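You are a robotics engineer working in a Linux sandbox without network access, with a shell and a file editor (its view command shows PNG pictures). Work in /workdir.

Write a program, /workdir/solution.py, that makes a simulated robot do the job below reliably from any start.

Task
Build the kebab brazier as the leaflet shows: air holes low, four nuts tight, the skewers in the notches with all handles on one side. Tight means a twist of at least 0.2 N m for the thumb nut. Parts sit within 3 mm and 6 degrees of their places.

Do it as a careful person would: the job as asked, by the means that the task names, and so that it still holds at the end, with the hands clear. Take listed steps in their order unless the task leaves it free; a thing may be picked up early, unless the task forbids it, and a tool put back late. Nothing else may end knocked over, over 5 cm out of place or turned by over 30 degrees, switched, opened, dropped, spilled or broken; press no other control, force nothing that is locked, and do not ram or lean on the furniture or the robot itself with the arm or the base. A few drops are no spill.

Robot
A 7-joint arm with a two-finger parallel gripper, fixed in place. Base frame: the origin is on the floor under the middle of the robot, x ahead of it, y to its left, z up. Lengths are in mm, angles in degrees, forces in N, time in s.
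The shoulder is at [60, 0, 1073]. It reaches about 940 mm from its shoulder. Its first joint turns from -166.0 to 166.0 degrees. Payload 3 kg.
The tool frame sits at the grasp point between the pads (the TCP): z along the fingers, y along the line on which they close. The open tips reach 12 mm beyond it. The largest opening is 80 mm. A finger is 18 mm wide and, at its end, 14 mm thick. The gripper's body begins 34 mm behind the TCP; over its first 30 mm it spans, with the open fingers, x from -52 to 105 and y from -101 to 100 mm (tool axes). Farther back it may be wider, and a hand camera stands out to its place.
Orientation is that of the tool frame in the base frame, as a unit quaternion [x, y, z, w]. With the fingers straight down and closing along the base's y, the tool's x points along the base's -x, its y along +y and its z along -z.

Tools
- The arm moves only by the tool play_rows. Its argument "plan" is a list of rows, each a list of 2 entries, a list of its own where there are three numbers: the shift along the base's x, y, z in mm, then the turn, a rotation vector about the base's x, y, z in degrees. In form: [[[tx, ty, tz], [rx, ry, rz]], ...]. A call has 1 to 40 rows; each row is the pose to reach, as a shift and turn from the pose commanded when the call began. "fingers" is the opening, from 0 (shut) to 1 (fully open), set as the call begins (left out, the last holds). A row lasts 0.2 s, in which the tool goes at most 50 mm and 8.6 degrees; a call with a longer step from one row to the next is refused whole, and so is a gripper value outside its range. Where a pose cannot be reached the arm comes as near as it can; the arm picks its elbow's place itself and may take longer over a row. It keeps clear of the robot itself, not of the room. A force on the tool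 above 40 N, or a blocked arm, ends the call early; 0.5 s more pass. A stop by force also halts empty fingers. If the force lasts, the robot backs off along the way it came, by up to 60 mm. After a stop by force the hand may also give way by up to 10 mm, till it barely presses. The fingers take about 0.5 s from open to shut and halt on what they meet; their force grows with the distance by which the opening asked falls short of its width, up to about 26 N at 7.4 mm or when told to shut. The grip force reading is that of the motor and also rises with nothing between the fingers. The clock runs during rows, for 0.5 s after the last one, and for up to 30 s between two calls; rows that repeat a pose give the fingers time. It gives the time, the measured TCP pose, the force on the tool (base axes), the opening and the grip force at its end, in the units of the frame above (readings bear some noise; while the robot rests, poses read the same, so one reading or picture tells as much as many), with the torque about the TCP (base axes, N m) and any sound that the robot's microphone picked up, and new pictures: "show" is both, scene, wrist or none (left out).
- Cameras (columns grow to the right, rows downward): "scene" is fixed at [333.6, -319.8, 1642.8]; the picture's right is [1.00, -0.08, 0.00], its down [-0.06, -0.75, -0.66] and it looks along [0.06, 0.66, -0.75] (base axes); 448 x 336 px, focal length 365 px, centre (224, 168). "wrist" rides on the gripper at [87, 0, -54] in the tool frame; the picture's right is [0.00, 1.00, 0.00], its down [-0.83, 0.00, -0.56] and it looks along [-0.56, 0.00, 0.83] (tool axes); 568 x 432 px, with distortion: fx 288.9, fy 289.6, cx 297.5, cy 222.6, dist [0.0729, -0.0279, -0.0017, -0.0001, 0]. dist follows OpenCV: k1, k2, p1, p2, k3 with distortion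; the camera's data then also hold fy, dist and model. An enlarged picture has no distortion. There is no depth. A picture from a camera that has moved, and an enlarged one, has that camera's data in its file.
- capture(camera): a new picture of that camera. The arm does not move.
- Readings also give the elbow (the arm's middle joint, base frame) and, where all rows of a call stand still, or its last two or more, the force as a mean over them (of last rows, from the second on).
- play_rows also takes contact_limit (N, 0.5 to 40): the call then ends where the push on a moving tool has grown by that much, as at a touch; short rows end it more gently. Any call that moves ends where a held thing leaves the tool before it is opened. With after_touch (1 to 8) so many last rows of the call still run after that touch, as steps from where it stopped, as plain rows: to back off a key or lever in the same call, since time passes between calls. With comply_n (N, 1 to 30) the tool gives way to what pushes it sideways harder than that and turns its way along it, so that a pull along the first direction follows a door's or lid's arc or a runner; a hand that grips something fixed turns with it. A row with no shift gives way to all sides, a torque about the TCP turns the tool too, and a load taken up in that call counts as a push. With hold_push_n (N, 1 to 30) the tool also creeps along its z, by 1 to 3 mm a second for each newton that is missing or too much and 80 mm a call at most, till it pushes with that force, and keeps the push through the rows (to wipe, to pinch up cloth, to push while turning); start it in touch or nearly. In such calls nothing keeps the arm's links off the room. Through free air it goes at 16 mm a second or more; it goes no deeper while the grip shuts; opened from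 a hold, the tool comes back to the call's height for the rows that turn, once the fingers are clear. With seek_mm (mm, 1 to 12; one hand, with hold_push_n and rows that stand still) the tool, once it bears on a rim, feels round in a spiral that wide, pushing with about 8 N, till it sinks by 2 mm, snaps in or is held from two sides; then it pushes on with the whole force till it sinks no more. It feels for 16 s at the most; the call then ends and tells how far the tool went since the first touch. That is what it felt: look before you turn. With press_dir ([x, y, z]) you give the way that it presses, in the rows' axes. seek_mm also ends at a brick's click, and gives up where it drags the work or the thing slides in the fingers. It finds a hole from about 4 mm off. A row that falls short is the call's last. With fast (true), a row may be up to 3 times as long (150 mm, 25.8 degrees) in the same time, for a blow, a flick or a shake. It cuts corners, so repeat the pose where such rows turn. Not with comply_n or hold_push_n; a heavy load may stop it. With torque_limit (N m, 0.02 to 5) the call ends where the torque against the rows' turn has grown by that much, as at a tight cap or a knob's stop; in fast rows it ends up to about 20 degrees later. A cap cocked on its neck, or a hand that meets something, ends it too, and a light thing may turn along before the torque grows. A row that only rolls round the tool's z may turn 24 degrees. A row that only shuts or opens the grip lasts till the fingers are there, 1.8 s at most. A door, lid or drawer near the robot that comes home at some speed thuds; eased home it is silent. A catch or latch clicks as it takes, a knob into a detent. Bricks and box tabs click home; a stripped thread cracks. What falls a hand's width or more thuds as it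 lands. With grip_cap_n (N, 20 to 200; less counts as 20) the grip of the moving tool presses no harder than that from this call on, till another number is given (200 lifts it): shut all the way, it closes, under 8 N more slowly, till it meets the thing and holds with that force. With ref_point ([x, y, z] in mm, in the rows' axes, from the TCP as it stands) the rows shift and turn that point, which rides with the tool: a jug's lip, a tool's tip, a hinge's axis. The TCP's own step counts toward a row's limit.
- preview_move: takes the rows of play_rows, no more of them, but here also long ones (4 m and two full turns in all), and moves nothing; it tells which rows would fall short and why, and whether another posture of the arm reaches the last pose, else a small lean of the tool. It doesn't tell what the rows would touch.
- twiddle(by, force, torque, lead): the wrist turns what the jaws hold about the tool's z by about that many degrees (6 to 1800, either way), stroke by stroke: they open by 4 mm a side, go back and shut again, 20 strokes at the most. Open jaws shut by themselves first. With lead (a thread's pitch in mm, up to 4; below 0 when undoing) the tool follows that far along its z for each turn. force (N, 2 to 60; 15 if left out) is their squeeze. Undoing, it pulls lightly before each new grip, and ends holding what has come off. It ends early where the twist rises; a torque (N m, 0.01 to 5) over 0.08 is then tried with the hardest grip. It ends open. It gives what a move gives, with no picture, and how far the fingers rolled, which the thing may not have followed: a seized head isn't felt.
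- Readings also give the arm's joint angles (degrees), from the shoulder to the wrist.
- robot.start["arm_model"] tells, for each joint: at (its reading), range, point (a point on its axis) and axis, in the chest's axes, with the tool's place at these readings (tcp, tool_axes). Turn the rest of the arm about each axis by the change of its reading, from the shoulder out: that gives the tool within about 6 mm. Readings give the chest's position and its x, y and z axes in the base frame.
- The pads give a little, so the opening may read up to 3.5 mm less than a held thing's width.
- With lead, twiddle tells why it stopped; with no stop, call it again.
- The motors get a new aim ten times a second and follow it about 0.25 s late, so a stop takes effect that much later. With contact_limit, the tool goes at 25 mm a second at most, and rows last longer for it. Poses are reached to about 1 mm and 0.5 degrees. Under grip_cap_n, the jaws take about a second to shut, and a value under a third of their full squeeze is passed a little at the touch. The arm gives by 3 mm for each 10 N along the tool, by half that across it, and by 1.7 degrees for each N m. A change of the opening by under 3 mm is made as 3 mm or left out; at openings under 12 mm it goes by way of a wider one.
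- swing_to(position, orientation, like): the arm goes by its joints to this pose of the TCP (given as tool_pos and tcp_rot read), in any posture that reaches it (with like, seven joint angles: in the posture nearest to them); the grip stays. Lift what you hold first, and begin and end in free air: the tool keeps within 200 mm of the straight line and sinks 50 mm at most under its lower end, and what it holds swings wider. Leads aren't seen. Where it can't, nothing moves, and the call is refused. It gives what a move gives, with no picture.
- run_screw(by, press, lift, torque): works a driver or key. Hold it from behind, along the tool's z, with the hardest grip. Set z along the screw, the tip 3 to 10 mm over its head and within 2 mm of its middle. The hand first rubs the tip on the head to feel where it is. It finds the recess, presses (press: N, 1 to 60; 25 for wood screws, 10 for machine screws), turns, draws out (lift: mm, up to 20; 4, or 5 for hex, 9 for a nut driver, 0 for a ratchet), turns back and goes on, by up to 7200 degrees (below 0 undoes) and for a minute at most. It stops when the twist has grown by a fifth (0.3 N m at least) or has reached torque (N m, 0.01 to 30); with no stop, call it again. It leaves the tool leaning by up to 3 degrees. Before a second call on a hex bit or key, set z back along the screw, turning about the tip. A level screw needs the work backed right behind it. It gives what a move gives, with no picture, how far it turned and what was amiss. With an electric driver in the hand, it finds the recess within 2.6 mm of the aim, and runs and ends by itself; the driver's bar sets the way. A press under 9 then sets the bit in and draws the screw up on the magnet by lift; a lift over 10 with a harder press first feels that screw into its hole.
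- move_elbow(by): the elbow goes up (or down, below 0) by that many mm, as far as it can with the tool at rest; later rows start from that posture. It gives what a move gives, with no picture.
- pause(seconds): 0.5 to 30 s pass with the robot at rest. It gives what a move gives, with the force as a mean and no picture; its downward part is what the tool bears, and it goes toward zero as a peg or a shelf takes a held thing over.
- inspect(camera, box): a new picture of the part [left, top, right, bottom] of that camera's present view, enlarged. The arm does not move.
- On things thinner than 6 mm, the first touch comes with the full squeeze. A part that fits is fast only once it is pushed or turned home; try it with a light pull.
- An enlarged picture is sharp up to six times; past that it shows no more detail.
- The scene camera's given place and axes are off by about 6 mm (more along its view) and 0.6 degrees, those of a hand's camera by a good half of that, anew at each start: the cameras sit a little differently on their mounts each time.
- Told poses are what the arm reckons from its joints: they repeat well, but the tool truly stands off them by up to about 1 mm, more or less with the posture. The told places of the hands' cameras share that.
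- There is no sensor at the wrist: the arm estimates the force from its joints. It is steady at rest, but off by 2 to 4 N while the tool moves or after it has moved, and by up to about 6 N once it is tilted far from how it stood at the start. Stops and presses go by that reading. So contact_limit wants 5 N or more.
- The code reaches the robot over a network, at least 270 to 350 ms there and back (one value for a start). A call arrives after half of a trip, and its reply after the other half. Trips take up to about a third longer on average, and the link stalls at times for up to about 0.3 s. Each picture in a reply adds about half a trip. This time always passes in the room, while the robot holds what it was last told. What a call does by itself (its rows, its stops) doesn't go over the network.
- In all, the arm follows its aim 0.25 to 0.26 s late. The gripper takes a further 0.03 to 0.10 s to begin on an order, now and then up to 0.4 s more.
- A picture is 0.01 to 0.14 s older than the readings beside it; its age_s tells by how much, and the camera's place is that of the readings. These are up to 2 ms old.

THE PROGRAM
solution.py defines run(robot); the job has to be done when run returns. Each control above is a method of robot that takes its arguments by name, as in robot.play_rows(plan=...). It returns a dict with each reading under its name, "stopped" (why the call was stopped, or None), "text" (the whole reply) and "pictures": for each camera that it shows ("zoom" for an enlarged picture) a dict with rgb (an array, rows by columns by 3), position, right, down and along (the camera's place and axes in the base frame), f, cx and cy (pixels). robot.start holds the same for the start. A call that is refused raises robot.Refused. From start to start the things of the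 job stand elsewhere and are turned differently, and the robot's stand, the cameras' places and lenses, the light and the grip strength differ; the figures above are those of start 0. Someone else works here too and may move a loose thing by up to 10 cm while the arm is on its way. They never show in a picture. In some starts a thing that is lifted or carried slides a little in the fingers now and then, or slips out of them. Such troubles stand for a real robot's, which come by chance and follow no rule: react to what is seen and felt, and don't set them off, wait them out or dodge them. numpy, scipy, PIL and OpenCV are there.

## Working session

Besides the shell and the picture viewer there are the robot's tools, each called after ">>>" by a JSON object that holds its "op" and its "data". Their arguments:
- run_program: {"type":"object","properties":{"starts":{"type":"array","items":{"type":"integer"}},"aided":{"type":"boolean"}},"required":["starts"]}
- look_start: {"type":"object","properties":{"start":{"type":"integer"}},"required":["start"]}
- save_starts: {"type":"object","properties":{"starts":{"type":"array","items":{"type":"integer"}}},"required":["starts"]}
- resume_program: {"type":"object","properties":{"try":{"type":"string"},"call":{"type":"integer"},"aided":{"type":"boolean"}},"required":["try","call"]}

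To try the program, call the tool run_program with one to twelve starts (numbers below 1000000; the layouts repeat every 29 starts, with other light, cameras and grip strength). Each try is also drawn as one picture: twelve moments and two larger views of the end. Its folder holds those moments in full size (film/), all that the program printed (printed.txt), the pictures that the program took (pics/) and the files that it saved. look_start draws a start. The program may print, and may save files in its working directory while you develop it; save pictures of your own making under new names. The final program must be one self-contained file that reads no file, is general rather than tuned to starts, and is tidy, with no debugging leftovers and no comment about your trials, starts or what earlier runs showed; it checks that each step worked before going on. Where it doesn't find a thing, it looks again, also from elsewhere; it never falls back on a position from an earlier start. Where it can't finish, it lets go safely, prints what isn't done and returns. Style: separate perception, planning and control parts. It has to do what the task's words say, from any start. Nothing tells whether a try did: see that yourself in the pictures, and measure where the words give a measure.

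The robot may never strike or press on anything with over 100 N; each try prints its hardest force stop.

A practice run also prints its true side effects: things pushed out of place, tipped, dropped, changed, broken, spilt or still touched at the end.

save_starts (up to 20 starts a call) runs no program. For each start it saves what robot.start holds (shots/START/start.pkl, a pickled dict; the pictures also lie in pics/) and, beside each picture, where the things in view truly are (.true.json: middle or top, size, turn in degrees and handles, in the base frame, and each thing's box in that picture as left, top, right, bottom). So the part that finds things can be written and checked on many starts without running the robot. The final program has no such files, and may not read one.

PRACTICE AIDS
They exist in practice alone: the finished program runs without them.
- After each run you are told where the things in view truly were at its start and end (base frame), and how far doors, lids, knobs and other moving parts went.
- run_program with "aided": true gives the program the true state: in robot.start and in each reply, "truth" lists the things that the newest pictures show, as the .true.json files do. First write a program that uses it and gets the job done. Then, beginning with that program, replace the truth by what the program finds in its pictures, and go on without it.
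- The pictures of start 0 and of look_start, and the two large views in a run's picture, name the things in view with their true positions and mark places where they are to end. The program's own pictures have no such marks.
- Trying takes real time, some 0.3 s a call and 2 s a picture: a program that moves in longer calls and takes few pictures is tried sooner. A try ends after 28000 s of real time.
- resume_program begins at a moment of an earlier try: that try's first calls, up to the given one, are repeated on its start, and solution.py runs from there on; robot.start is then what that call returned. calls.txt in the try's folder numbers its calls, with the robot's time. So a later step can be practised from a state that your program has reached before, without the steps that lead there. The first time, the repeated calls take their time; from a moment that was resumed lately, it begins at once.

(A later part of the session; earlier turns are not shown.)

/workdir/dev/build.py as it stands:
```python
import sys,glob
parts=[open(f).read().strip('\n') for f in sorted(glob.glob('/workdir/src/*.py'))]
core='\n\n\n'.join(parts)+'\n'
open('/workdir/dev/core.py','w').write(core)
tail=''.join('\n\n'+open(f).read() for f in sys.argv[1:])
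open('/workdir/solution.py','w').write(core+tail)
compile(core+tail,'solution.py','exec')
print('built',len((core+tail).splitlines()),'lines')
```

```bash
cd /workdir; cp -r src tmp/src_ctx14_start; python3 dev/build.py; sed -n 1,520p solution.py
```

```text
built 2810 lines
"""Builds the kebab brazier of the leaflet. Lengths are in mm, angles in degrees, forces in N."""

from collections import namedtuple
from contextlib import suppress
from copy import copy
from itertools import chain, islice, product

import cv2
import numpy as np
from scipy.ndimage import gaussian_filter1d, minimum_filter1d
from scipy.sparse.csgraph import dijkstra
from scipy.spatial import cKDTree
from scipy.spatial.transform import Rotation


class Setback(Exception):
    """Something did not work out; the suspects are the things that may no longer be where they were."""

    def __init__(self, reason, *suspects):
        super().__init__(reason)
        self.suspects = suspects


class NoWay(Setback):
    """The arm cannot get to a pose through free air."""


# ----------------------------------------------------------------------------
# Geometry: poses are 4 x 4 matrices, shapes are lists of convex vertex sets
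# ----------------------------------------------------------------------------

UP = np.array([0.0, 0.0, 1.0])
CUBE = np.array(list(product((-1.0, 1.0), repeat=3)))


def pose(position=(0, 0, 0), rotation=None):
    result = np.eye(4)
    result[:3, 3] = position
    if rotation is not None:
        result[:3, :3] = rotation
    return result


def shift(x=0.0, y=0.0, z=0.0):
    return pose((x, y, z))


def turn(x=0.0, y=0.0, z=0.0):
    """The pose of a rotation vector in degrees."""
    return pose(rotation=cv2.Rodrigues(np.radians([x, y, z]))[0])


def level_pose(x, y, z, yaw):
    return shift(x, y, z) @ turn(z=yaw)


def nudge(step):
    """The pose of a six-vector: shift in mm, then rotation vector in degrees."""
    return shift(*step[:3]) @ turn(*step[3:6])


def inverse(frame):
    return pose(-frame[:3, :3].T @ frame[:3, 3], frame[:3, :3].T)


def transform(frame, points):
    return np.asarray(points, float) @ frame[:3, :3].T + frame[:3, 3]


def about(point, frame):
    """A move that is made about a point instead of the origin."""
    return pose(point) @ frame @ pose(np.negative(point))


def rotation_between(start, end):
    """Rotation vector in degrees, base axes, that takes one pose's axes to the other's."""
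    return np.degrees(cv2.Rodrigues(end[:3, :3] @ start[:3, :3].T)[0][:, 0])


def distance(first, second):
    return float(np.linalg.norm(first[:3, 3] - second[:3, 3]))


def angle(first, second):
    return float(np.linalg.norm(rotation_between(first, second)))


def blend(start, end, share):
    rotation = turn(*(rotation_between(start, end) * share))[:3, :3] @ start[:3, :3]
    return pose(start[:3, 3] + (end[:3, 3] - start[:3, 3]) * share, rotation)


def bearing(vector):
    return float(np.degrees(np.arctan2(vector[1], vector[0])))


def yaw_of(frame):
    return bearing(frame[:3, 0])


def tilt_of(frame):
    return float(np.degrees(np.arccos(np.clip(frame[2, 2], -1, 1))))


def lean_of(tool):
    """How far the fingers point away from straight down."""
    return 180 - tilt_of(tool)


def roll_of(frame):
    """How far a pose's y is off the level."""
    return float(np.degrees(np.arcsin(min(abs(frame[2, 1]), 1))))


def heading(degrees):
    return np.array([np.cos(np.radians(degrees)), np.sin(np.radians(degrees)), 0.0])


def wrap(degrees, period=360.0):
    return (degrees + period / 2) % period - period / 2


def unit(vector):
    return vector / (np.linalg.norm(vector, axis=-1, keepdims=True) + 1e-12)


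def downward(position, yaw, pitch=0.0, roll=0.0):
    """Tool pose with the fingers down and the camera toward yaw; pitch raises the camera."""
    return level_pose(*position, yaw) @ turn(x=180) @ turn(x=roll) @ turn(y=pitch)


def box(xs, ys, zs):
    return np.array([(x, y, z) for x in xs for y in ys for z in zs], float)


def lathe(*rings, centre=(0, 0), sides=24):
    """A convex solid of revolution about z, from (radius, z) rings."""
    angles = np.arange(sides) * 2 * np.pi / sides
    return np.vstack([np.c_[centre[0] + radius * np.cos(angles), centre[1] + radius * np.sin(angles),
                            np.full(sides, z)] for radius, z in rings])


def placed(frame, shape):
    return [transform(frame, piece) for piece in shape]


def both(value):
    return (-value, value)


def spaced(low, high, step):
    return np.linspace(low, high, int(np.ceil(abs(high - low) / step - 1e-6)) + 1)


class Solid:
    """A union of boxes, for telling what touches and what hides a point."""

    def __init__(self, frames, halves):
        self.frames = np.reshape(frames, (-1, 4, 4))
        self.halves = np.reshape(halves, (-1, 3))

    @classmethod
    def of(cls, *extents):
        extents = np.array(extents, float)
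        return cls([pose(extent.mean(1)) for extent in extents], np.ptp(extents, axis=2) / 2)

    @classmethod
    def union(cls, solids):
        solids = [cls([], []), *solids]
        return cls(np.vstack([solid.frames for solid in solids]), np.vstack([solid.halves for solid in solids]))

    def __add__(self, other):
        return Solid.union([self, other])

    def at(self, frame):
        return Solid(frame @ self.frames, self.halves)

    def grown(self, margin):
        return Solid(self.frames, np.maximum(self.halves + margin, 0))

    def local(self, points):
        return (np.reshape(points, (1, -1, 3)) - self.frames[:, None, :3, 3]) @ self.frames[:, :3, :3]

    def corners(self):
        return list((CUBE * self.halves[:, None]) @ self.frames[:, :3, :3].swapaxes(1, 2) + self.frames[:, None, :3, 3])

    def skin(self, step):
        """Points all over the surface."""
        points = []
        for frame, half in zip(self.frames, self.halves):
            lines = [spaced(-size, size, step) for size in half]
            for axis in range(3):
                points.append(transform(frame, box(*lines[:axis], both(half[axis]), *lines[axis + 1:])))
        return np.unique(np.round(np.vstack(points), 2), axis=0)

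    def gap(self, columns):
        """The least distance to any of the points (3 x n); below 0 if one lies inside."""
        axes = self.frames[:, :3, :3].swapaxes(1, 2)
        beyond = np.abs(axes @ columns - axes @ self.frames[:, :3, 3:]) - self.halves[:, :, None]
        depth = beyond.max(1).min(initial=np.inf)
        return float(depth if depth <= 0 else np.sqrt((np.maximum(beyond, 0) ** 2).sum(1).min(initial=np.inf)))

    def contains(self, points):
        return np.any(np.all(np.abs(self.local(points)) <= self.halves[:, None], axis=2), axis=0)

    def hides(self, eye, points, margin=0.0):
        start = self.local(eye)
        way = self.local(points) - start + 1e-9
        reach = (self.halves[:, None] + margin) / np.abs(way)
        enter, leave = (-start / way - reach).max(2), (-start / way + reach).min(2)
        return np.any((enter < leave) & (enter < 1) & (leave > 0), axis=0)


NOTHING = Solid.union([])


def lowest(solid):
    return np.vstack(solid.corners())[:, 2].min()


# ----------------------------------------------------------------------------
# Colours, in pictures that are balanced to make the table a neutral 1
# ----------------------------------------------------------------------------

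Colour = namedtuple("Colour", "likeness contrast")


def ramp(value, none, full):
    return np.clip((value - none) / (full - none), 0, 1)


def excess(rgb, first, second):
    return (rgb[..., first] - rgb[..., second]) / (rgb[..., first] + rgb[..., second] + 0.08)


def tinted(rgb, lowest, highest, strength):
    """Likeness to a warm colour whose hue (0 red, 90 yellow) lies in a range."""
    reddish, yellowish = excess(rgb, 0, 1), excess(rgb, 1, 2)
    hue = np.degrees(np.arctan2(yellowish, reddish))
    return (ramp(np.hypot(reddish, yellowish), 0.6 * strength, strength)
            * ramp(hue, lowest - 4, lowest + 4) * ramp(hue, highest + 4, highest - 4))


def logarithm(rgb):
    return np.log(np.maximum(rgb, 0) + 0.05)


def darkness(rgb):
    return -logarithm(rgb.mean(-1)) / 1.4


def gleam(rgb):
    """Likeness to a thin line that is colder and lighter than both its sides."""
    cold_and_light = excess(rgb, 2, 0) - 0.3 * darkness(rgb)
    return ramp(cv2.morphologyEx(cold_and_light, cv2.MORPH_TOPHAT, np.ones((9, 9))), 0.03, 0.15)


def dots(rgb):
    """Likeness to a small spot that differs from what lies round it on every side."""
    strokes = [np.ones((1, 15), np.uint8), np.ones((15, 1), np.uint8), np.eye(11, dtype=np.uint8),
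               np.eye(11, dtype=np.uint8)[::-1]]
    spots = [np.min([cv2.morphologyEx(image, hat, stroke) for stroke in strokes], axis=0)
             for image in (darkness(rgb), 1.5 * excess(rgb, 0, 2)) for hat in (cv2.MORPH_TOPHAT, cv2.MORPH_BLACKHAT)]
    return ramp(np.max(spots, axis=0), 0.015, 0.07)


def stripes(rgb):
    """Likeness to close bars that are not of wood."""
    ridges = cv2.morphologyEx(darkness(rgb), cv2.MORPH_CLOSE, np.ones((9, 9))) - darkness(rgb)
    ridges = ramp(ridges, 0.03, 0.1) * ramp(excess(rgb, 0, 2), 0.25, 0.15)
    return ramp(cv2.GaussianBlur(ridges, (0, 0), 4), 0.15, 0.35)


def glinting(measure):
    """A measure with the pale highlights in it filled in."""
    disc = cv2.getStructuringElement(cv2.MORPH_ELLIPSE, (15, 15))

    def filled(rgb):
        plain = measure(rgb).astype(np.float32)
        return plain + ramp(rgb.mean(-1), 0.9, 1.1) * (cv2.morphologyEx(plain, cv2.MORPH_CLOSE, disc) - plain)

    return filled


BLACK = Colour(lambda rgb: ramp(rgb.mean(-1), 0.62, 0.45) * ramp(excess(rgb, 0, 2), 0.15, 0.05), darkness)
IRON = Colour(stripes, lambda rgb: 3 * excess(rgb, 2, 0) + 0.3 * darkness(rgb))
SHEEN = Colour(None, lambda rgb: -2 * darkness(rgb))
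INK = Colour(lambda rgb: ramp(rgb.mean(-1), 0.75, 0.5), darkness)
RED = Colour(lambda rgb: np.maximum(tinted(rgb, -40, 28, 0.3), ramp(excess(rgb, 0, 1), 0.27, 0.36)),
             lambda rgb: 2 * excess(rgb, 0, 1))
BROWN = Colour(lambda rgb: tinted(rgb, 33, 60, 0.2), lambda rgb: 2.5 * excess(rgb, 0, 1) + 0.5 * darkness(rgb))
WOOD = Colour(lambda rgb: tinted(rgb, 50, 82, 0.22), lambda rgb: 1.8 * excess(rgb, 0, 2) + 0.3 * darkness(rgb))
BRASS = Colour(glinting(lambda rgb: tinted(rgb, 72, 100, 0.2)),
               glinting(lambda rgb: 0.7 * np.tanh(4 * excess(rgb, 1, 2))))
STEEL = Colour(lambda rgb: ramp(excess(rgb, 2, 0), 0.02, 0.06) * ramp(rgb.mean(-1), 0.3, 0.45),
               lambda rgb: 2.5 * excess(rgb, 2, 0))
GLEAM = Colour(gleam, STEEL.contrast)
HOLE = Colour(dots, None)
MIRROR = Colour(None, None)


# ----------------------------------------------------------------------------
# The things of the job. Each has its origin under its middle and x along its length.
# ----------------------------------------------------------------------------

Feature = namedtuple("Feature", "shape colour")
Patch = namedtuple("Patch", "solid colour")
CORNERS = [(1, 1), (-1, 1), (-1, -1), (1, -1)]
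ROD_X, ROD_Y, ROD_SHOULDER, ROD_TOP = 115.0, 55.0, 88.0, 100.0
FLOOR = 18.0
WALL = 62.0
NOTCH_PITCH = 38.0
SLOT_PITCH, SLOT_FLOOR = 42.0, 5.0
NUT_TRAVEL = 6.8
TOLERANCE = 3.0


class Kind:
    """What one kind of thing takes up, and what shows of it.

    Its features show over the table, its details over the base, and its marks when it has fallen.
    """

    def __init__(self, name, solid, features, patches, folds=2, stances=(np.eye(4),), details=None, marks=None):
        self.name = name
        self.solid = solid
        self.features = features
        self.details = details or features
        self.marks = marks or features
        self.patches = patches
        self.colours = [patch.colour for patch in patches]
        self.folds = folds
        self.stances = list(stances)
        corners = np.vstack(solid.corners())
        self.middle = (corners.min(0) + corners.max(0)) / 2
        self.size = np.ptp(corners, axis=0)
        self.skin = solid.skin(10.0 if self.size.max() > 300 else 5.0)

    def twins(self, frame):
        """The poses in which the thing looks the same."""
        return [frame @ turn(z=360 * index / self.folds) for index in range(self.folds)]

    def resting(self, attitude):
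        """The thing in an attitude, with its middle over the origin and its lowest point at height 0."""
        corners = np.vstack([piece for feature in self.marks for piece in feature.shape])
        return shift(*-transform(attitude, self.middle)[:2], -transform(attitude, corners)[:, 2].min()) @ attitude


class Thing:
    """One thing. Its carrier is the base or the rack, if it sits in one; its stand is where it last rested."""

    def __init__(self, kind, frame, carrier=None):
        self.kind = kind
        self.pose = self.home = self.stand = frame
        self.carrier = carrier
        self.fallen = self.tight = False
        self.failed_grips = []

    @property
    def centre(self):
        return transform(self.pose, self.kind.middle)

    @property
    def solid(self):
        return self.kind.solid.at(self.pose)

    @property
    def skin(self):
        return transform(self.pose, self.kind.skin)


def base_kind():
    tray = Solid.of((both(130.6), both(71), (13.7, 23.5)))
    rods = Solid.of(*[((ROD_X * x - 3, ROD_X * x + 3), (ROD_Y * y - 3, ROD_Y * y + 3), (FLOOR, ROD_TOP))
                      for x, y in CORNERS])
    rims = Solid.of(*[extent for side in (-1, 1) for extent in (
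        (both(130.6), (side * 67.5, side * 71)[::side], (0, 23.5)),
        ((side * 127, side * 130.6)[::side], both(71), (0, 23.5)))])
    floor = Solid.of((both(130.6), both(71), (8, FLOOR)))
    shanks, tips = ([lathe(*rings, centre=(ROD_X * x, ROD_Y * y), sides=12) for x, y in CORNERS]
                    for rings in (((3, 24), (3, 96.5), (1.95, ROD_TOP)), ((1.95, ROD_TOP),)))
    rim = Feature(tray.corners(), BLACK)
    return Kind("base", floor + rims + rods, [rim], [Patch(tray, BLACK)],
                details=[rim, Feature(shanks, MIRROR), Feature(tips, MIRROR)])


def post_kind():
    tops = [box((3.5, 9.7), (3.5, 9.7), [WALL]) * (x, y, 1) for x, y in CORNERS]
    block = np.vstack([box((5, 8.45), (5, 8.45), [0]), box((2.5, 10.95), (2.5, 10.95), (2.5, 59)), tops[0]])
    sides = Feature([block * (x, y, 1) for x, y in CORNERS] + [lathe((5.7, 0), (5.7, 61))], RED)
    solid = Solid.of((both(11), both(11), (0, WALL)))
    return Kind("post", solid, [sides], [Patch(solid, RED)], folds=4, details=[sides, Feature(tops, MIRROR)])


def plate_kind(name, length, holes):
    solid = Solid.of((both(length / 2), both(1.25), (0, 60)))
    edge = box(both(length / 2), both(1.27), (59.9, 60))
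    sheet = np.vstack([box(both(length / 2), both(1.27), (5, 60)), box(both(length / 2 - 2.5), both(1.27), [0])])
    row = Solid.of(*[((x - 3.5, x + 3.5), both(3.5), (8.5, 15.5)) for x in holes])
    holes = [transform(shift(x, 0, 12) @ turn(x=90), lathe((3.75, 0), sides=12)) for x in holes]
    return Kind(name, solid, [Feature([edge], STEEL), Feature([edge], MIRROR)], [Patch(row, HOLE)],
                details=[Feature([edge], MIRROR), Feature([sheet], MIRROR)],
                marks=[Feature([sheet], MIRROR), Feature(holes, MIRROR)])


def grate_kind():
    bars = Solid.of((both(100), both(42), (0, 12)))
    tops = [box((x - 2, x + 2), both(37.5), [12]) for x in range(-96, 97, 12)]
    sides = [box(both(100), (y - 2, y + 2), [12]) for y in both(40)]
    handle = [transform(shift(0, 0, 47) @ turn(y=90), lathe((4, -23), (4, 23), sides=8))]
    handle += [np.vstack([lathe((4, z), centre=(x * side, 0), sides=8) for x, z in ((24, 12), (21, 47))])
               for side in (-1, 1)]
    return Kind("grate", bars + Solid.of((both(28), both(4), (12, 51))),
                [Feature(tops + sides, MIRROR), Feature(handle, MIRROR)], [Patch(bars, IRON), Patch(bars, BLACK)],
                details=[Feature(tops, SHEEN), Feature(sides + handle, MIRROR)])


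def rail_kind():
    bar = Solid.of((both(127), both(11), (0, 6)))
    ends = np.r_[-102.5, NOTCH_PITCH * np.arange(-2, 3), 102.5]
    teeth = [np.vstack([box((left + gap, right - gap), both(3), zs) for gap, zs in ((3.5, (6, 13)), (7.5, [18]))])
             for left, right in zip(ends, ends[1:])]
    holes = [lathe((3.8, 6), centre=(x, 0), sides=12) for x in both(ROD_X)]
    whole = Feature(bar.corners() + teeth, BLACK)
    return Kind("rail", bar + Solid.of((both(99), both(3), (6, 18))), [whole], [Patch(bar, BLACK)],
                details=[Feature(bar.corners(), MIRROR), Feature(teeth, SHEEN)],
                marks=[whole, Feature(teeth + holes, MIRROR)])


def nut_kind():
    shape = [lathe((13.4, 14.5), (13.4, 24.7), (11, 26)), lathe((6.8, 0), (6.8, 15)), lathe((9, 0), (6.8, 4.5))]
    head = Solid.of((both(13.5), both(8), (14.5, 26)), (both(8), both(13.5), (14.5, 26)))
    return Kind("nut", head + Solid.of((both(8), both(8), (0, 14.5))), [Feature(shape, BRASS)],
                [Patch(head, BRASS)], folds=24, details=[Feature(shape, MIRROR)])


def skewer_kind():
    """Unlike the others, a skewer has its origin on its axis. The point is at +x."""
    handle = Solid.of(((-120, -56), both(8), both(8)))
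    blade = Solid.of(((-56, 120), both(2.5), both(2.5)))
    grip = transform(turn(y=90), lathe((5.8, -120), (7.75, -113.5), (7.75, -60.5), (6.8, -56)))
    steel = np.vstack([box((-56, 108), both(2.5), both(2.5)), [(120, 0, 0)]])
    stances = [shift(-90, 0, height) @ turn(y=dip) @ shift(90) for height, dip in ((9, 1.9), (24.5, 0), (13, -12))]
    return Kind("skewer", handle + blade, [Feature([grip], BROWN), Feature([steel], MIRROR)],
                [Patch(handle, BROWN)], 1, stances)


def rack_kind():
    bars = Solid.of(*[(both(114), (SLOT_PITCH * slot + side * 2.25, SLOT_PITCH * slot + side * 12)[::side], (0, 20))
                      for slot in (-1, 0, 1) for side in (-1, 1)])
    solid = bars + Solid.of((both(114), both(54), (0, SLOT_FLOOR)))
    tops = [corners[corners[:, 2] > 0] for corners in bars.corners()]
    whole, middle_plate = Solid.of((both(114), both(54), (0, 20))), Solid.of((both(108), both(1.5), (64, 65)))
    return Kind("rack", solid, [Feature(solid.corners(), WOOD), Feature(tops, MIRROR)],
                [Patch(whole, WOOD), Patch(middle_plate, GLEAM)])


def rest_kind():
    bars = Solid.of(*[(both(104), (55 * side - 7, 55 * side + 7), (0, 22)) for side in (-1, 1)],
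                    *[((86 * side - 7, 86 * side + 7), both(48), (0, 10)) for side in (-1, 1)])
    return Kind("skewer rest", bars, [Feature(bars.corners(), WOOD)], [Patch(bars, WOOD)])


def leaflet_kind():
    lean = turn(x=60)
    sheet = Solid.of((both(214), (0, 305), (-4, 0))).at(lean)
    figures = Solid.of(((65, 140), (33, 75), (0, 0)), ((-147, -57), (25, 80), (0, 0))).at(lean)
    face = transform(lean, box(both(214), (0, 305), [0]))
    return Kind("leaflet", sheet, [Feature([face], MIRROR)], [Patch(figures, INK)], folds=1)


BASE, POST, GRATE, RAIL, NUT, SKEWER = base_kind(), post_kind(), grate_kind(), rail_kind(), nut_kind(), skewer_kind()
LONG_PLATE, SHORT_PLATE = plate_kind("long plate", 216, range(-88, 89, 22)), plate_kind("short plate", 96, (-26, 0, 26))
PLATES = (LONG_PLATE, SHORT_PLATE)
RACK, REST, LEAFLET = rack_kind(), rest_kind(), leaflet_kind()
RACK_LOAD = ([(LONG_PLATE, shift(0, y, SLOT_FLOOR)) for y in (0, SLOT_PITCH)]
             + [(SHORT_PLATE, shift(x, -SLOT_PITCH, SLOT_FLOOR)) for x in both(64)])

POST_TOP = FLOOR + WALL
SKEWER_OFFSET = 24.0
SEATS = {POST: [shift(ROD_X * x, ROD_Y * y, FLOOR) for x, y in CORNERS],
         LONG_PLATE: [shift(0, y, FLOOR) for y in both(ROD_Y)],
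         SHORT_PLATE: [level_pose(x, 0, FLOOR, 90) for x in both(ROD_X)],
         GRATE: [shift(0, 0, FLOOR)],
         RAIL: [shift(0, y, POST_TOP) for y in both(ROD_Y)],
         NUT: [shift(ROD_X * x, ROD_Y * y, POST_TOP + 6) for x, y in CORNERS],
         SKEWER: [level_pose(NOTCH_PITCH * notch, -SKEWER_OFFSET, POST_TOP + 9, 90) for notch in range(-2, 3)]}
STEPS = list(SEATS)


def in_slot(kind, frame):
    """A plate's pose in the rack's frame, set squarely into the nearest slot."""
    x, y, _ = transform(frame, kind.middle)
    return shift(x, y - wrap(y, SLOT_PITCH), SLOT_FLOOR) @ kind.resting(pose(rotation=np.round(frame[:3, :3])))


def pad_solid(opening):
    return Solid.of(*[(both(9), (side * opening / 2, side * (opening / 2 + 9.1))[::side], (-4.7, 10.05))
                      for side in (-1, 1)])


def finger_solid(opening):
    half = opening / 2
    return Solid.of(*[extent for side in (-1, 1) for extent in (
        (both(9), (side * half, side * (half + 14))[::side], (-5, 12)),
        (both(9), (side * (half + 5), side * (half + 21))[::side], (-15, -5)),
        (both(10), (side * (half + 5), side * (half + 26))[::side], (-34, -15)))])


HAND_BODY = Solid.of((both(24), both(101), (-50, -34)), (both(32), both(101), (-105, -50)),
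                     ((-52, -30), both(16), (-72, -35)), ((72, 110), both(16), (-80, -46)),
                     ((30, 80), both(10), (-95, -60)), (both(55), both(55), (-260, -105)))


# ----------------------------------------------------------------------------
# Perception: pictures, and the fit of a known shape to its outline in them
# ----------------------------------------------------------------------------

class View:
    """A straightened, balanced picture with its camera's pose and what of the hand is in the way."""
```

```bash
cd /workdir; sed -n 520,1010p solution.py
```

```text
    """A straightened, balanced picture with its camera's pose and what of the hand is in the way."""

    def __init__(self, picture, correction=np.eye(4), balance=np.ones(3), hand=NOTHING):
        self.focal = np.array([picture["f"], picture.get("fy", picture["f"])], float)
        self.centre = np.array([picture["cx"], picture["cy"]], float) - 0.5
        self.size = np.array(picture["rgb"].shape[1::-1])
        self.matrix = np.r_[np.c_[np.diag(self.focal), self.centre], [UP]]
        columns, rows = cv2.initUndistortRectifyMap(self.matrix, np.array(picture.get("dist", np.zeros(5)), float),
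                                                    None, self.matrix, tuple(self.size), cv2.CV_32FC1)
        straight = cv2.remap(picture["rgb"], columns, rows, cv2.INTER_CUBIC, borderMode=cv2.BORDER_REPLICATE)
        self.rgb = straight.astype(np.float32) * np.float32(balance)
        self.valid = (columns > 1) & (columns < self.size[0] - 2) & (rows > 1) & (rows < self.size[1] - 2)
        left, _, right = np.linalg.svd(np.array([picture["right"], picture["down"], picture["along"]], float).T)
        self.told = pose(picture["position"], left @ right)
        self.pose = self.told @ correction
        self.hand = hand
        self.cues = {}

    @property
    def position(self):
        return self.pose[:3, 3]

    def measured(self, measure):
        return measure(cv2.GaussianBlur(self.rgb, (0, 0), 0.7)).astype(np.float32)

    def cue(self, measure):
        if measure not in self.cues:
            self.cues[measure] = self.measured(measure)
        return self.cues[measure]

    def pixels(self, local):
        return local[..., :2] / np.maximum(local[..., 2:], 1e-3) * self.focal + self.centre

    def project(self, points):
        return self.pixels(transform(inverse(self.pose), points))

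    def rays(self, pixels):
        """Directions in the camera's frame, 1 deep."""
        return np.c_[(np.reshape(pixels, (-1, 2)) - self.centre) / self.focal, np.ones(np.size(pixels) // 2)]

    def at_height(self, pixels, height):
        rays = self.rays(pixels) @ self.pose[:3, :3].T
        return self.position + rays * ((height - self.position[2]) / np.minimum(rays[:, 2], -1e-3))[:, None]

    def pixel_size(self, point):
        return float(np.linalg.norm(point - self.position) / self.focal[0])

    def mask(self, solid):
        """The pixels that a solid covers."""
        image = np.zeros(self.rgb.shape[:2], np.uint8)
        for corners in map(rim, solid.at(inverse(self.pose)).corners()):
            if corners is not None:
                cv2.fillConvexPoly(image, np.round(np.clip(self.pixels(corners), -3e4, 3e4)).astype(np.int32), 1)
        return image

    def clear(self):
        """1 where the picture shows the room, 0 where it shows the hand or nothing."""
        if "clear" not in self.cues:
            blocked = cv2.dilate(self.mask(self.hand), np.ones((5, 5), np.uint8)) > 0
            self.cues["clear"] = (self.valid & ~blocked).astype(np.float32)
        return self.cues["clear"]


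def sample(image, pixels):
    """Interpolated values at pixels; 0 outside of the picture."""
    pixels = np.atleast_2d(np.float32(np.clip(pixels, -100, 1e4)))
    if not pixels.size:
        return np.zeros(pixels.shape[:-1] + image.shape[2:])
    values = cv2.remap(image, pixels.reshape(len(pixels), -1, 2), None, cv2.INTER_LINEAR)
    return values.reshape(pixels.shape[:-1] + image.shape[2:])


def rim(piece, near=8.0):
    """The corners, in order, of the outline of a convex piece that is given in a camera's frame."""
    ahead, behind = piece[piece[:, 2] >= near], piece[piece[:, 2] < near]
    if len(ahead) and len(behind):
        share = (ahead[:, None, 2:] - near) / (ahead[:, None, 2:] - behind[None, :, 2:])
        ahead = np.vstack([ahead, (ahead[:, None] * (1 - share) + behind[None] * share).reshape(-1, 3)])
    if len(ahead) < 3:
        return None
    order = cv2.convexHull((1000 * ahead[:, :2] / ahead[:, 2:]).astype(np.float32), returnPoints=False)[:, 0]
    return ahead[order] if len(order) > 2 else None


def outline(view, shape, frame, others=NOTHING, spacing=4.0):
    """Points of a shape's visible outline (in its own frame), their pixels and outward normals."""
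    to_camera = inverse(view.pose) @ frame
    rims = [corners for corners in map(rim, placed(to_camera, shape)) if corners is not None]
    flats = [view.pixels(corners) for corners in rims]
    sides = [np.roll(flat, -1, 0) - flat for flat in flats]
    outwards = [unit(np.c_[side[:, 1], -side[:, 0]]) for side in sides]
    points, normals, owners = [np.zeros((0, 3))], [np.zeros((0, 2))], [np.zeros(0)]
    for index, (corners, side) in enumerate(zip(rims, sides)):
        run = np.r_[0, np.cumsum(np.linalg.norm(side, axis=1))]
        marks = np.arange(min(spacing, run[-1]) / 2, run[-1], spacing)
        first = np.clip(np.searchsorted(run, marks) - 1, 0, None)
        start, end = corners[first], np.roll(corners, -1, 0)[first]
        share = ((marks - run[first]) / np.diff(run)[first])[:, None]
        share = share / end[:, 2:] / (share / end[:, 2:] + (1 - share) / start[:, 2:])
        points.append(start + (end - start) * share)
        normals.append(outwards[index][first])
        owners.append(np.full(len(marks), index))
    points, normals, owners = map(np.concatenate, (points, normals, owners))
    pixels = view.pixels(points)
    keep = sample(view.clear(), pixels[:, None] + normals[:, None] * [[-3], [3]]).min(1, initial=1) > 0.99
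    for index, (flat, outward) in enumerate(zip(flats, outwards)):
        keep &= (owners == index) | np.any((pixels + 2.5 * normals) @ outward.T > np.sum(flat * outward, 1), axis=1)
    keep[keep] = ~others.hides(view.position, transform(view.pose, points[keep]), 1.0)
    return transform(inverse(to_camera), points[keep]), pixels[keep], normals[keep]


def find_edges(view, colour, pixels, normals, reach):
    """How far along each normal the colour ends, in pixels; NaN where no edge shows."""
    if not len(pixels):
        return np.zeros(0)
    steps = np.arange(-np.ceil(reach) - 4, np.ceil(reach) + 4.1, 0.5)
    lines = pixels[:, None] + normals[:, None] * steps[None, :, None]
    if colour is MIRROR:
        slopes = gaussian_filter1d(sample(view.cue(logarithm), lines), 2.0, axis=1, order=1)
        drop = 7.0 * np.linalg.norm(slopes + 1.5 * (slopes - slopes.mean(2, keepdims=True)), axis=2)
    else:
        drop = -6.5 * gaussian_filter1d(sample(view.cue(colour.contrast), lines), 2.0, axis=1, order=1)
    usable = minimum_filter1d(sample(view.clear(), lines), 9, axis=1) > 0.99
    peaks = usable & (np.abs(steps) <= reach) & (drop >= np.roll(drop, 1, 1)) & (drop >= np.roll(drop, -1, 1))
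    strength = np.where(peaks, drop, 0) * (1 - 0.4 * np.abs(steps) / reach)
    best = np.clip(strength.argmax(1), 8, len(steps) - 9)
    rows = np.arange(len(best))[:, None]
    found = strength.max(1) > 0.12

    # Colour ratios are not linear in the blur, so the edge itself is placed by plain intensity.
    window = sample(view.rgb, lines)[rows, best[:, None] + np.arange(-8, 9)]
    contrast = unit(window[:, 2:5].mean(1) - window[:, 12:15].mean(1))
    slope = -gaussian_filter1d(np.einsum("nsc,nc->ns", window, contrast), 1.4, axis=1, order=1)
    peak = slope[:, 5:12].argmax(1) + 5
    before, at, after = slope[rows, peak[:, None] + np.arange(-1, 2)].T
    fraction = np.clip(0.5 * (before - after) / np.minimum(before - 2 * at + after, -1e-6), -1, 1)
    return np.where(found, steps[best] + 0.5 * (peak - 8 + fraction), np.nan)


Edges = namedtuple("Edges", "points pixels normals")


class Fit(namedtuple("Fit", "pose count tried")):
    """A pose, with the number of outline points that agree with it and of those that should show."""

    @property
    def support(self):
        return self.count / max(self.tried, 1)


def merit(fit):
    return fit.count * fit.support ** 2


def match_outline(view, features, frame, reach, others=NOTHING):
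    """The edges near the expected outlines, and the number of outline points that were tried."""
    matches, tried = [], 0
    for feature in features:
        points, pixels, normals = outline(view, feature.shape, frame, others)
        offsets = find_edges(view, feature.colour, pixels, normals, reach)
        good = np.isfinite(offsets)
        matches.append((points[good], (pixels + normals * offsets[:, None])[good], normals[good]))
        tried += len(points)
    return Edges(*map(np.vstack, zip(*matches))), tried


def edge_errors(view, to_camera, edges):
    return np.sum((view.pixels(transform(to_camera, edges.points)) - edges.pixels) * edges.normals, axis=1)


def robust_solve(errors, start, spread, scale, rounds=4):
    """Gauss-Newton with outliers weighted down and a prior of that spread about zero."""
    values = np.array(start, float)
    prior = 1.0 / np.asarray(spread, float) ** 2
    error = errors(values)
    jacobian = np.stack([(errors(values + 0.01 * axis) - error) / 0.01 for axis in np.eye(len(values))], 1)
    for _ in range(rounds):
        weighted = jacobian.T / (1 + (error / scale) ** 2) ** 2 / max(scale, 1.0) ** 2
        values -= np.linalg.solve(weighted @ jacobian + np.diag(prior), weighted @ error + prior * values)
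        error = errors(values)
    return values


def fit_pose(views, features, guess, spread, search, pivot=np.eye(4), others=NOTHING):
    """Refine a thing's pose from its outlines.

    spread is the expected error of the guess along and about the axes of pivot (a frame on the
    thing), 0 where it is exact. search is how far off, in mm, the outline may lie at first.
    """
    spread = np.asarray(spread, float)
    free = spread > 0

    def moved(values):
        step = np.zeros(6)
        step[free] = values
        return guess @ pivot @ nudge(step) @ inverse(pivot)

    def errors(values):
        frame = moved(values)
        return np.concatenate([edge_errors(view, camera @ frame, edges)
                               for view, camera, (edges, _) in zip(views, cameras, matches)])

    cameras = [inverse(view.pose) for view in views]
    grains = [view.pixel_size(transform(guess, pivot[:3, 3])) for view in views]
    finest = min(grains, default=1.0)
    values = np.zeros(free.sum())
    for reach in np.geomspace(max(search / finest, 3.0), 2.5, 2 + int(np.log2(1 + search / finest))):
        matches = [match_outline(view, features, moved(values), max(reach * finest / grain, 2.5), others)
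                   for view, grain in zip(views, grains)]
        tried = sum(count for _, count in matches)
        if sum(len(edges.points) for edges, _ in matches) < 6:
            return Fit(guess, 0, tried)
        values = robust_solve(errors, values, spread[free], max(0.55 * reach, 0.8))
    return Fit(moved(values), int(np.sum(np.abs(errors(values)) < max(1.2, 0.7 / finest))), tried)


# ----------------------------------------------------------------------------
# Perception: finding things by the colours that several pictures agree on
# ----------------------------------------------------------------------------

def spread_out(points, count):
    """Some of the points, as far from each other as may be."""
    chosen = [int(np.linalg.norm(points - points.mean(0), axis=1).argmin())]
    gaps = np.full(len(points), np.inf)
    while len(chosen) < min(count, len(points)):
        gaps = np.minimum(gaps, np.linalg.norm(points - points[chosen[-1]], axis=1))
        chosen.append(int(gaps.argmax()))
    return points[chosen]


def probe_points(patch, margin=7.0, count=30):
    """Points within a coloured solid and points just beside it, as seen from above."""
    within = patch.grown(-3).skin(4.0)
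    skin = patch.skin(3.0)
    around = (skin[:, None] + margin * np.array([heading(way) for way in range(0, 360, 45)])).reshape(-1, 3)
    beside = around[cKDTree(skin[:, :2]).query(around[:, :2])[0] > margin - 1]
    return spread_out(within, count), spread_out(beside, count)


class ColourSpace:
    """How much each point over the table looks like a colour, as a mean over the pictures that show it."""

    STOREY = 4.0

    def __init__(self, views, centre, reach, height=104.0, cell=2.5, known=(), quorum=0.5):
        self.views = views
        self.known = list(known)
        self.origin = np.array(centre, float) - (reach, reach, 0)
        self.step = np.array([cell, cell, self.STOREY])
        self.shape = np.array([2 * reach / cell + 1, 2 * reach / cell + 1, height / self.STOREY + 1]).astype(int)
        self.volumes = {}
        self.coverage = np.maximum(self.gather([view.clear() for view in views], 20.0), 20.0 * quorum).astype(np.uint8)

    def gather(self, images, gain, divisor=None):
        volume = np.zeros(self.shape[::-1], np.uint8)
        for storey in range(self.shape[2]):
            plane = np.c_[np.diag(self.step)[:, :2], self.origin + UP * storey * self.STOREY]
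            total = np.zeros(self.shape[1::-1], np.float32)
            for view, image in zip(self.views, images):
                mapping = view.matrix @ inverse(view.pose)[:3] @ np.vstack([plane, UP])
                total += cv2.warpPerspective(image, mapping, tuple(self.shape[:2]),
                                             flags=cv2.INTER_LINEAR | cv2.WARP_INVERSE_MAP)
            volume[storey] = np.clip(total * gain / (1 if divisor is None else divisor[storey]), 0, 255)
        return volume

    def volume(self, colour):
        """The likeness to a colour, less what the known things of that colour account for."""
        if colour not in self.volumes:
            known = Solid.union(thing.solid.grown(2) for thing in self.known
                                if thing.kind is LEAFLET or colour in thing.kind.colours)
            images = [view.measured(colour.likeness) * view.clear() * (1 - view.mask(known)) for view in self.views]
            self.volumes[colour] = self.gather(images, 255 * 20.0, self.coverage)
        return self.volumes[colour]

    def cells(self, points):
        cells = np.clip(np.rint((points - self.origin) / self.step).astype(int), 0, self.shape - 1)
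        return (cells[..., 2] * self.shape[1] + cells[..., 1]) * self.shape[0] + cells[..., 0]

    def search(self, patches, stance, folds, least=0.25, lifts=1, count=25):
        """Poses of a stance that put the patches on their colours, with their scores, the best first.

        It is tried at so many lifts, two storeys apart.
        """
        solids = [patch.solid.at(stance) for patch in patches]
        probes = [probe_points(solid, 3 * self.step[0]) for solid in solids]
        anchor = probes[0][0][0]
        storey = int(np.clip(round(anchor[2] / self.STOREY), 0, self.shape[2] - 1))
        seeds = np.argwhere(self.volume(patches[0].colour)[storey::2][:lifts] > 100)[:, ::-1] * (1, 1, 2)
        seeds = seeds[(seeds[:, 0] + 3 * seeds[:, 1]) % (1 + min(len(seeds) // 3000, 4)) == 0] * self.step + self.origin
        to_anchor = shift(-anchor[0], -anchor[1])
        radius = np.linalg.norm((probes[0][1] - anchor)[:, :2], axis=1).max()
        yaws = np.arange(0, 360 / folds, np.degrees(1.6 * self.step[0] / radius))
        middle = self.origin + self.step * (self.shape // 2) * (1, 1, 0)
        starts = self.cells(seeds)[:, None] - self.cells(middle)
        scores = np.zeros((len(yaws), len(seeds)))
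        for (index, yaw), (patch, sides) in product(enumerate(yaws), zip(patches, probes)):
            for sign, points in zip((1, -1), sides):
                cells = starts + self.cells(transform(level_pose(*middle, yaw) @ to_anchor, points))
                scores[index] += sign * self.volume(patch.colour).take(cells, mode="clip").mean(1)
        best, turns, found = scores.max(0) / 255 / len(patches), yaws[scores.argmax(0)], []
        while len(best) and best.max() > least and len(found) < count:
            index = best.argmax()
            frame = level_pose(*seeds[index], turns[index]) @ to_anchor
            found.append((float(best[index]), frame @ stance))
            best[solids[0].at(frame).grown(6).contains(seeds + UP * anchor[2])] = 0
            best[index] = 0
        return found


# ----------------------------------------------------------------------------
# Perception: where the hand's camera truly sits
# ----------------------------------------------------------------------------

Shot = namedtuple("Shot", "picture tool opening")


def table_balance(pictures, centre):
    """Gains that make the table round a point neutral and about 1 bright."""
    around = box(spaced(-250, 250, 8), spaced(-200, 200, 8), [0]) @ turn(z=bearing(centre) + 90)[:3, :3].T + centre
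    colours = np.vstack([sample(view.rgb, view.project(around)) for view in map(View, pictures)])
    colours = colours[colours.min(1) > 0]
    brightness = colours.mean(1)
    return 1.1 / np.median(colours[brightness >= np.median(brightness)], axis=0)


def pad_view(shots, balance):
    """The pads on a light ground, merged from many pictures, with the camera shifted so that they fit."""
    picture, tool, opening = shots[0]
    merged = np.percentile([shot.picture["rgb"] for shot in shots], 85, axis=0).astype(np.float32)
    view = View(dict(picture, rgb=merged), balance=balance)
    brightness = view.rgb.mean(2)
    expected = [view.mask(Solid(frame, half).at(tool))
                for frame, half in zip(pad_solid(opening).frames, pad_solid(opening).halves)]
    seen = []
    for mask in expected:
        window = cv2.dilate(mask, np.ones((91, 91), np.uint8)) > 0
        dark = window & (brightness < np.percentile(brightness[window], (8, 40)).mean())
        _, labels, sizes, _ = cv2.connectedComponentsWithStats(dark.astype(np.uint8))
        if len(sizes) < 2:
            raise Setback("the pads do not show")
        seen.append(labels == 1 + sizes[1:, cv2.CC_STAT_AREA].argmax())

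    def midpoint(masks):
        rays = view.rays([np.argwhere(mask).mean(0)[::-1] for mask in masks])
        return rays.mean(0) * (opening + 9) / abs(rays[1, 0] - rays[0, 0])

    view.pose = view.told @ pose(midpoint(expected) - midpoint(seen))
    view.hand = Solid.of((both(10), both(opening / 2 + 2), (-5, 13))).at(tool)
    return view


def calibrate(views, pads, shot, base):
    """The correction of the camera's told pose and the base's pose, from the outlines of base and pads."""
    rough = inverse(pads.told) @ pads.pose
    half = shot.opening / 2
    outer = [np.vstack([box([9], (half, half + 9.09), (-4.68, 10.04)), box([-9], (half, half + 8.1), [-4.68])])]
    pad_features = [Feature([piece * (1, side, 1) for piece in outer for side in (-1, 1)], BLACK)]
    spread = np.r_[[3, 3, 3, 0.5, 0.5, 0.5], [10, 10, 10, 5], [0.5, 0.5, 0.5, 0.06, 0.06, 0.06] * len(views)]

    def unpack(values):
        correction = rough @ nudge(values[:6])
        cameras = [view.told @ nudge(own) @ correction for view, own in zip(views, values[10:].reshape(-1, 6))]
        frame = base @ level_pose(*values[6:10])
        return correction, cameras + [pads.told @ correction], [frame] * len(views) + [shot.tool]

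    def errors(values):
        return np.concatenate([edge_errors(view, inverse(camera) @ frame, edges)
                               for view, edges, camera, frame in zip(everything, matches, *unpack(values)[1:])])

    everything = views + [pads]
    values = np.zeros(len(spread))
    for reach in (10, 6, 4, 3, 2.5, 2.5):
        matches = []
        for view, camera, frame in zip(everything, *unpack(values)[1:]):
            view.pose = camera
            matches.append(match_outline(view, pad_features if view is pads else BASE.details, frame, reach)[0])
        values = robust_solve(errors, values, spread, max(0.55 * reach, 0.8))
    correction, cameras, frames = unpack(values)
    for view, camera in zip(everything, cameras):
        view.pose = camera
    if np.median(np.abs(errors(values))) > 0.6:
        raise Setback("the pictures of the base do not agree")
    return correction, frames[0]


# ----------------------------------------------------------------------------
# Perception: what stands where on the table
# ----------------------------------------------------------------------------

STOCK = {BASE: 1, GRATE: 1, RAIL: 2, RACK: 1, REST: 1, POST: 4, NUT: 4, LEAFLET: 1, SKEWER: 5}
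TABLE_HEIGHTS = (640.0, 860.0)


def nearest_views(views, point, count=5):
    showing = [view for view in views if sample(view.clear(), view.project(point)).item() > 0.5]
    return sorted(showing, key=lambda view: np.linalg.norm(view.position - point))[:count]


def likeness(views, colour, points):
    """How much some points look like a colour, as a mean over the pictures that show them."""
    shown, alike = np.sum([(sample(view.clear(), view.project(points)).sum(),
                            sample(view.cue(colour.likeness) * view.clear(), view.project(points)).sum())
                           for view in views], axis=0)
    return alike / max(shown, 1e-6)


def break_in_edge(views, frame):
    """How much the gleaming edge along a frame's x fades at the origin, as between two plates."""
    gap, flanks = (transform(frame, box(xs, (-1, 0, 1), [0])) for xs in (spaced(-8, 8, 4), (-40, -32, -24, 24, 32, 40)))
    return likeness(views, GLEAM, flanks) - likeness(views, GLEAM, gap)


def work_centre(picture):
    """Roughly where the job lies, from the red and brass things in the scene camera's picture."""
    rgb = picture["rgb"].reshape(-1, 3).astype(float)
    view = View(picture, balance=1 / np.median(rgb, axis=0))
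    pixels = np.argwhere((view.cue(RED.likeness) > 0.5) | (view.cue(BRASS.likeness) > 0.5))[:, ::-1]
    points = view.at_height(pixels, np.mean(TABLE_HEIGHTS) + 20)
    points = points[np.abs(np.linalg.norm(points[:, :2], axis=1) - 650) < 350]
    if len(points) < 10:
        return None
    crowd = cKDTree(points).query_ball_point(points, 300)
    return np.median(points[max(crowd, key=len)], axis=0)


def find_base(views, centre):
    """The base's pose, which also tells the table's height."""
    found = []
    for height in spaced(*TABLE_HEIGHTS, 20):
        space = ColourSpace(views, (*centre[:2], height), 550, 24, cell=5.0)
        found += space.search(BASE.patches, np.eye(4), BASE.folds, least=0.5)[:1]
    for _, guess in sorted(found, key=lambda entry: -entry[0])[:3]:
        fit = fit_pose(nearest_views(views, guess[:3, 3]), BASE.features, guess, (15, 15, 20, 0, 0, 5), 20)
        if fit.support > 0.3:
            return fit.pose
    return None


def find_brink(views, feet, yaw):
    """How clearly a straight edge shows beyond some points on the table, and how far out it lies."""
    outward, across, heights = transform(turn(z=-yaw), feet).T
    lines, spots = outward.max() + np.arange(-12, 320, 4), spaced(across.min(), across.max(), 12)
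    points = transform(turn(z=yaw), box(lines, spots, [heights.min()])).reshape(len(lines), -1, 3)
    steps, count = 0, 60
    for view in views:
        colours, clear = (sample(image, view.project(points)) for image in (view.cue(logarithm), view.clear()))
        shown = np.minimum(clear[2:], clear[:-2]) > 0.99
        steps = steps + np.sum(np.tanh((colours[2:] - colours[:-2]) / 0.05) * shown[..., None], axis=1)
        count = count + shown.sum(1)
    steps = np.abs(steps).max(1) / count
    return steps.max(), max(lines[steps.argmax() if steps.max() > 0.3 else 0], outward.max())


def find_ground(views, scene):
    """The corners of the table top. It is taken to end at the last thing on it where no edge shows."""
    feet = np.vstack([thing.skin for thing in scene.things])
    feet = feet[feet[:, 2] < scene.table + 12]
    toward = bearing(-feet.mean(0))
    front = max(toward + np.arange(-60, 61, 1.5), key=lambda yaw: find_brink(views, feet, yaw)[0])
    ahead, left, right = (find_brink(views, feet, front + side)[1] for side in (0, 90, -90))
    return transform(turn(z=front), box((np.min(feet @ heading(front)), ahead), (-right, left), [0]))[[0, 1, 3, 2], :2]


class Scene:
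    """The things that are found, lost or in need of another look, and the ground: the outline of the table."""

    def __init__(self, base):
        self.table = base[2, 3]
        self.base = Thing(BASE, base)
        self.things = [self.base]
        self.lost = []
        self.doubtful = []
        self.ground = np.zeros((0, 2))

    def supposing(self, gone=(), added=()):
        """The scene as it would be after a change."""
        scene = copy(self)
        scene.things = [thing for thing in self.things if thing not in gone] + list(added)
        return scene

    @property
    def rack(self):
        return self.of_kind(RACK)[0]

    @property
    def top(self):
        """How high over the table the parts reach."""
        return max(np.max(thing.solid.corners(), axis=(0, 1))[2] for thing in self.of_kind(BASE, *STEPS)) - self.table

    def of_kind(self, *kinds):
        return [thing for thing in self.things if thing.kind in kinds]
```

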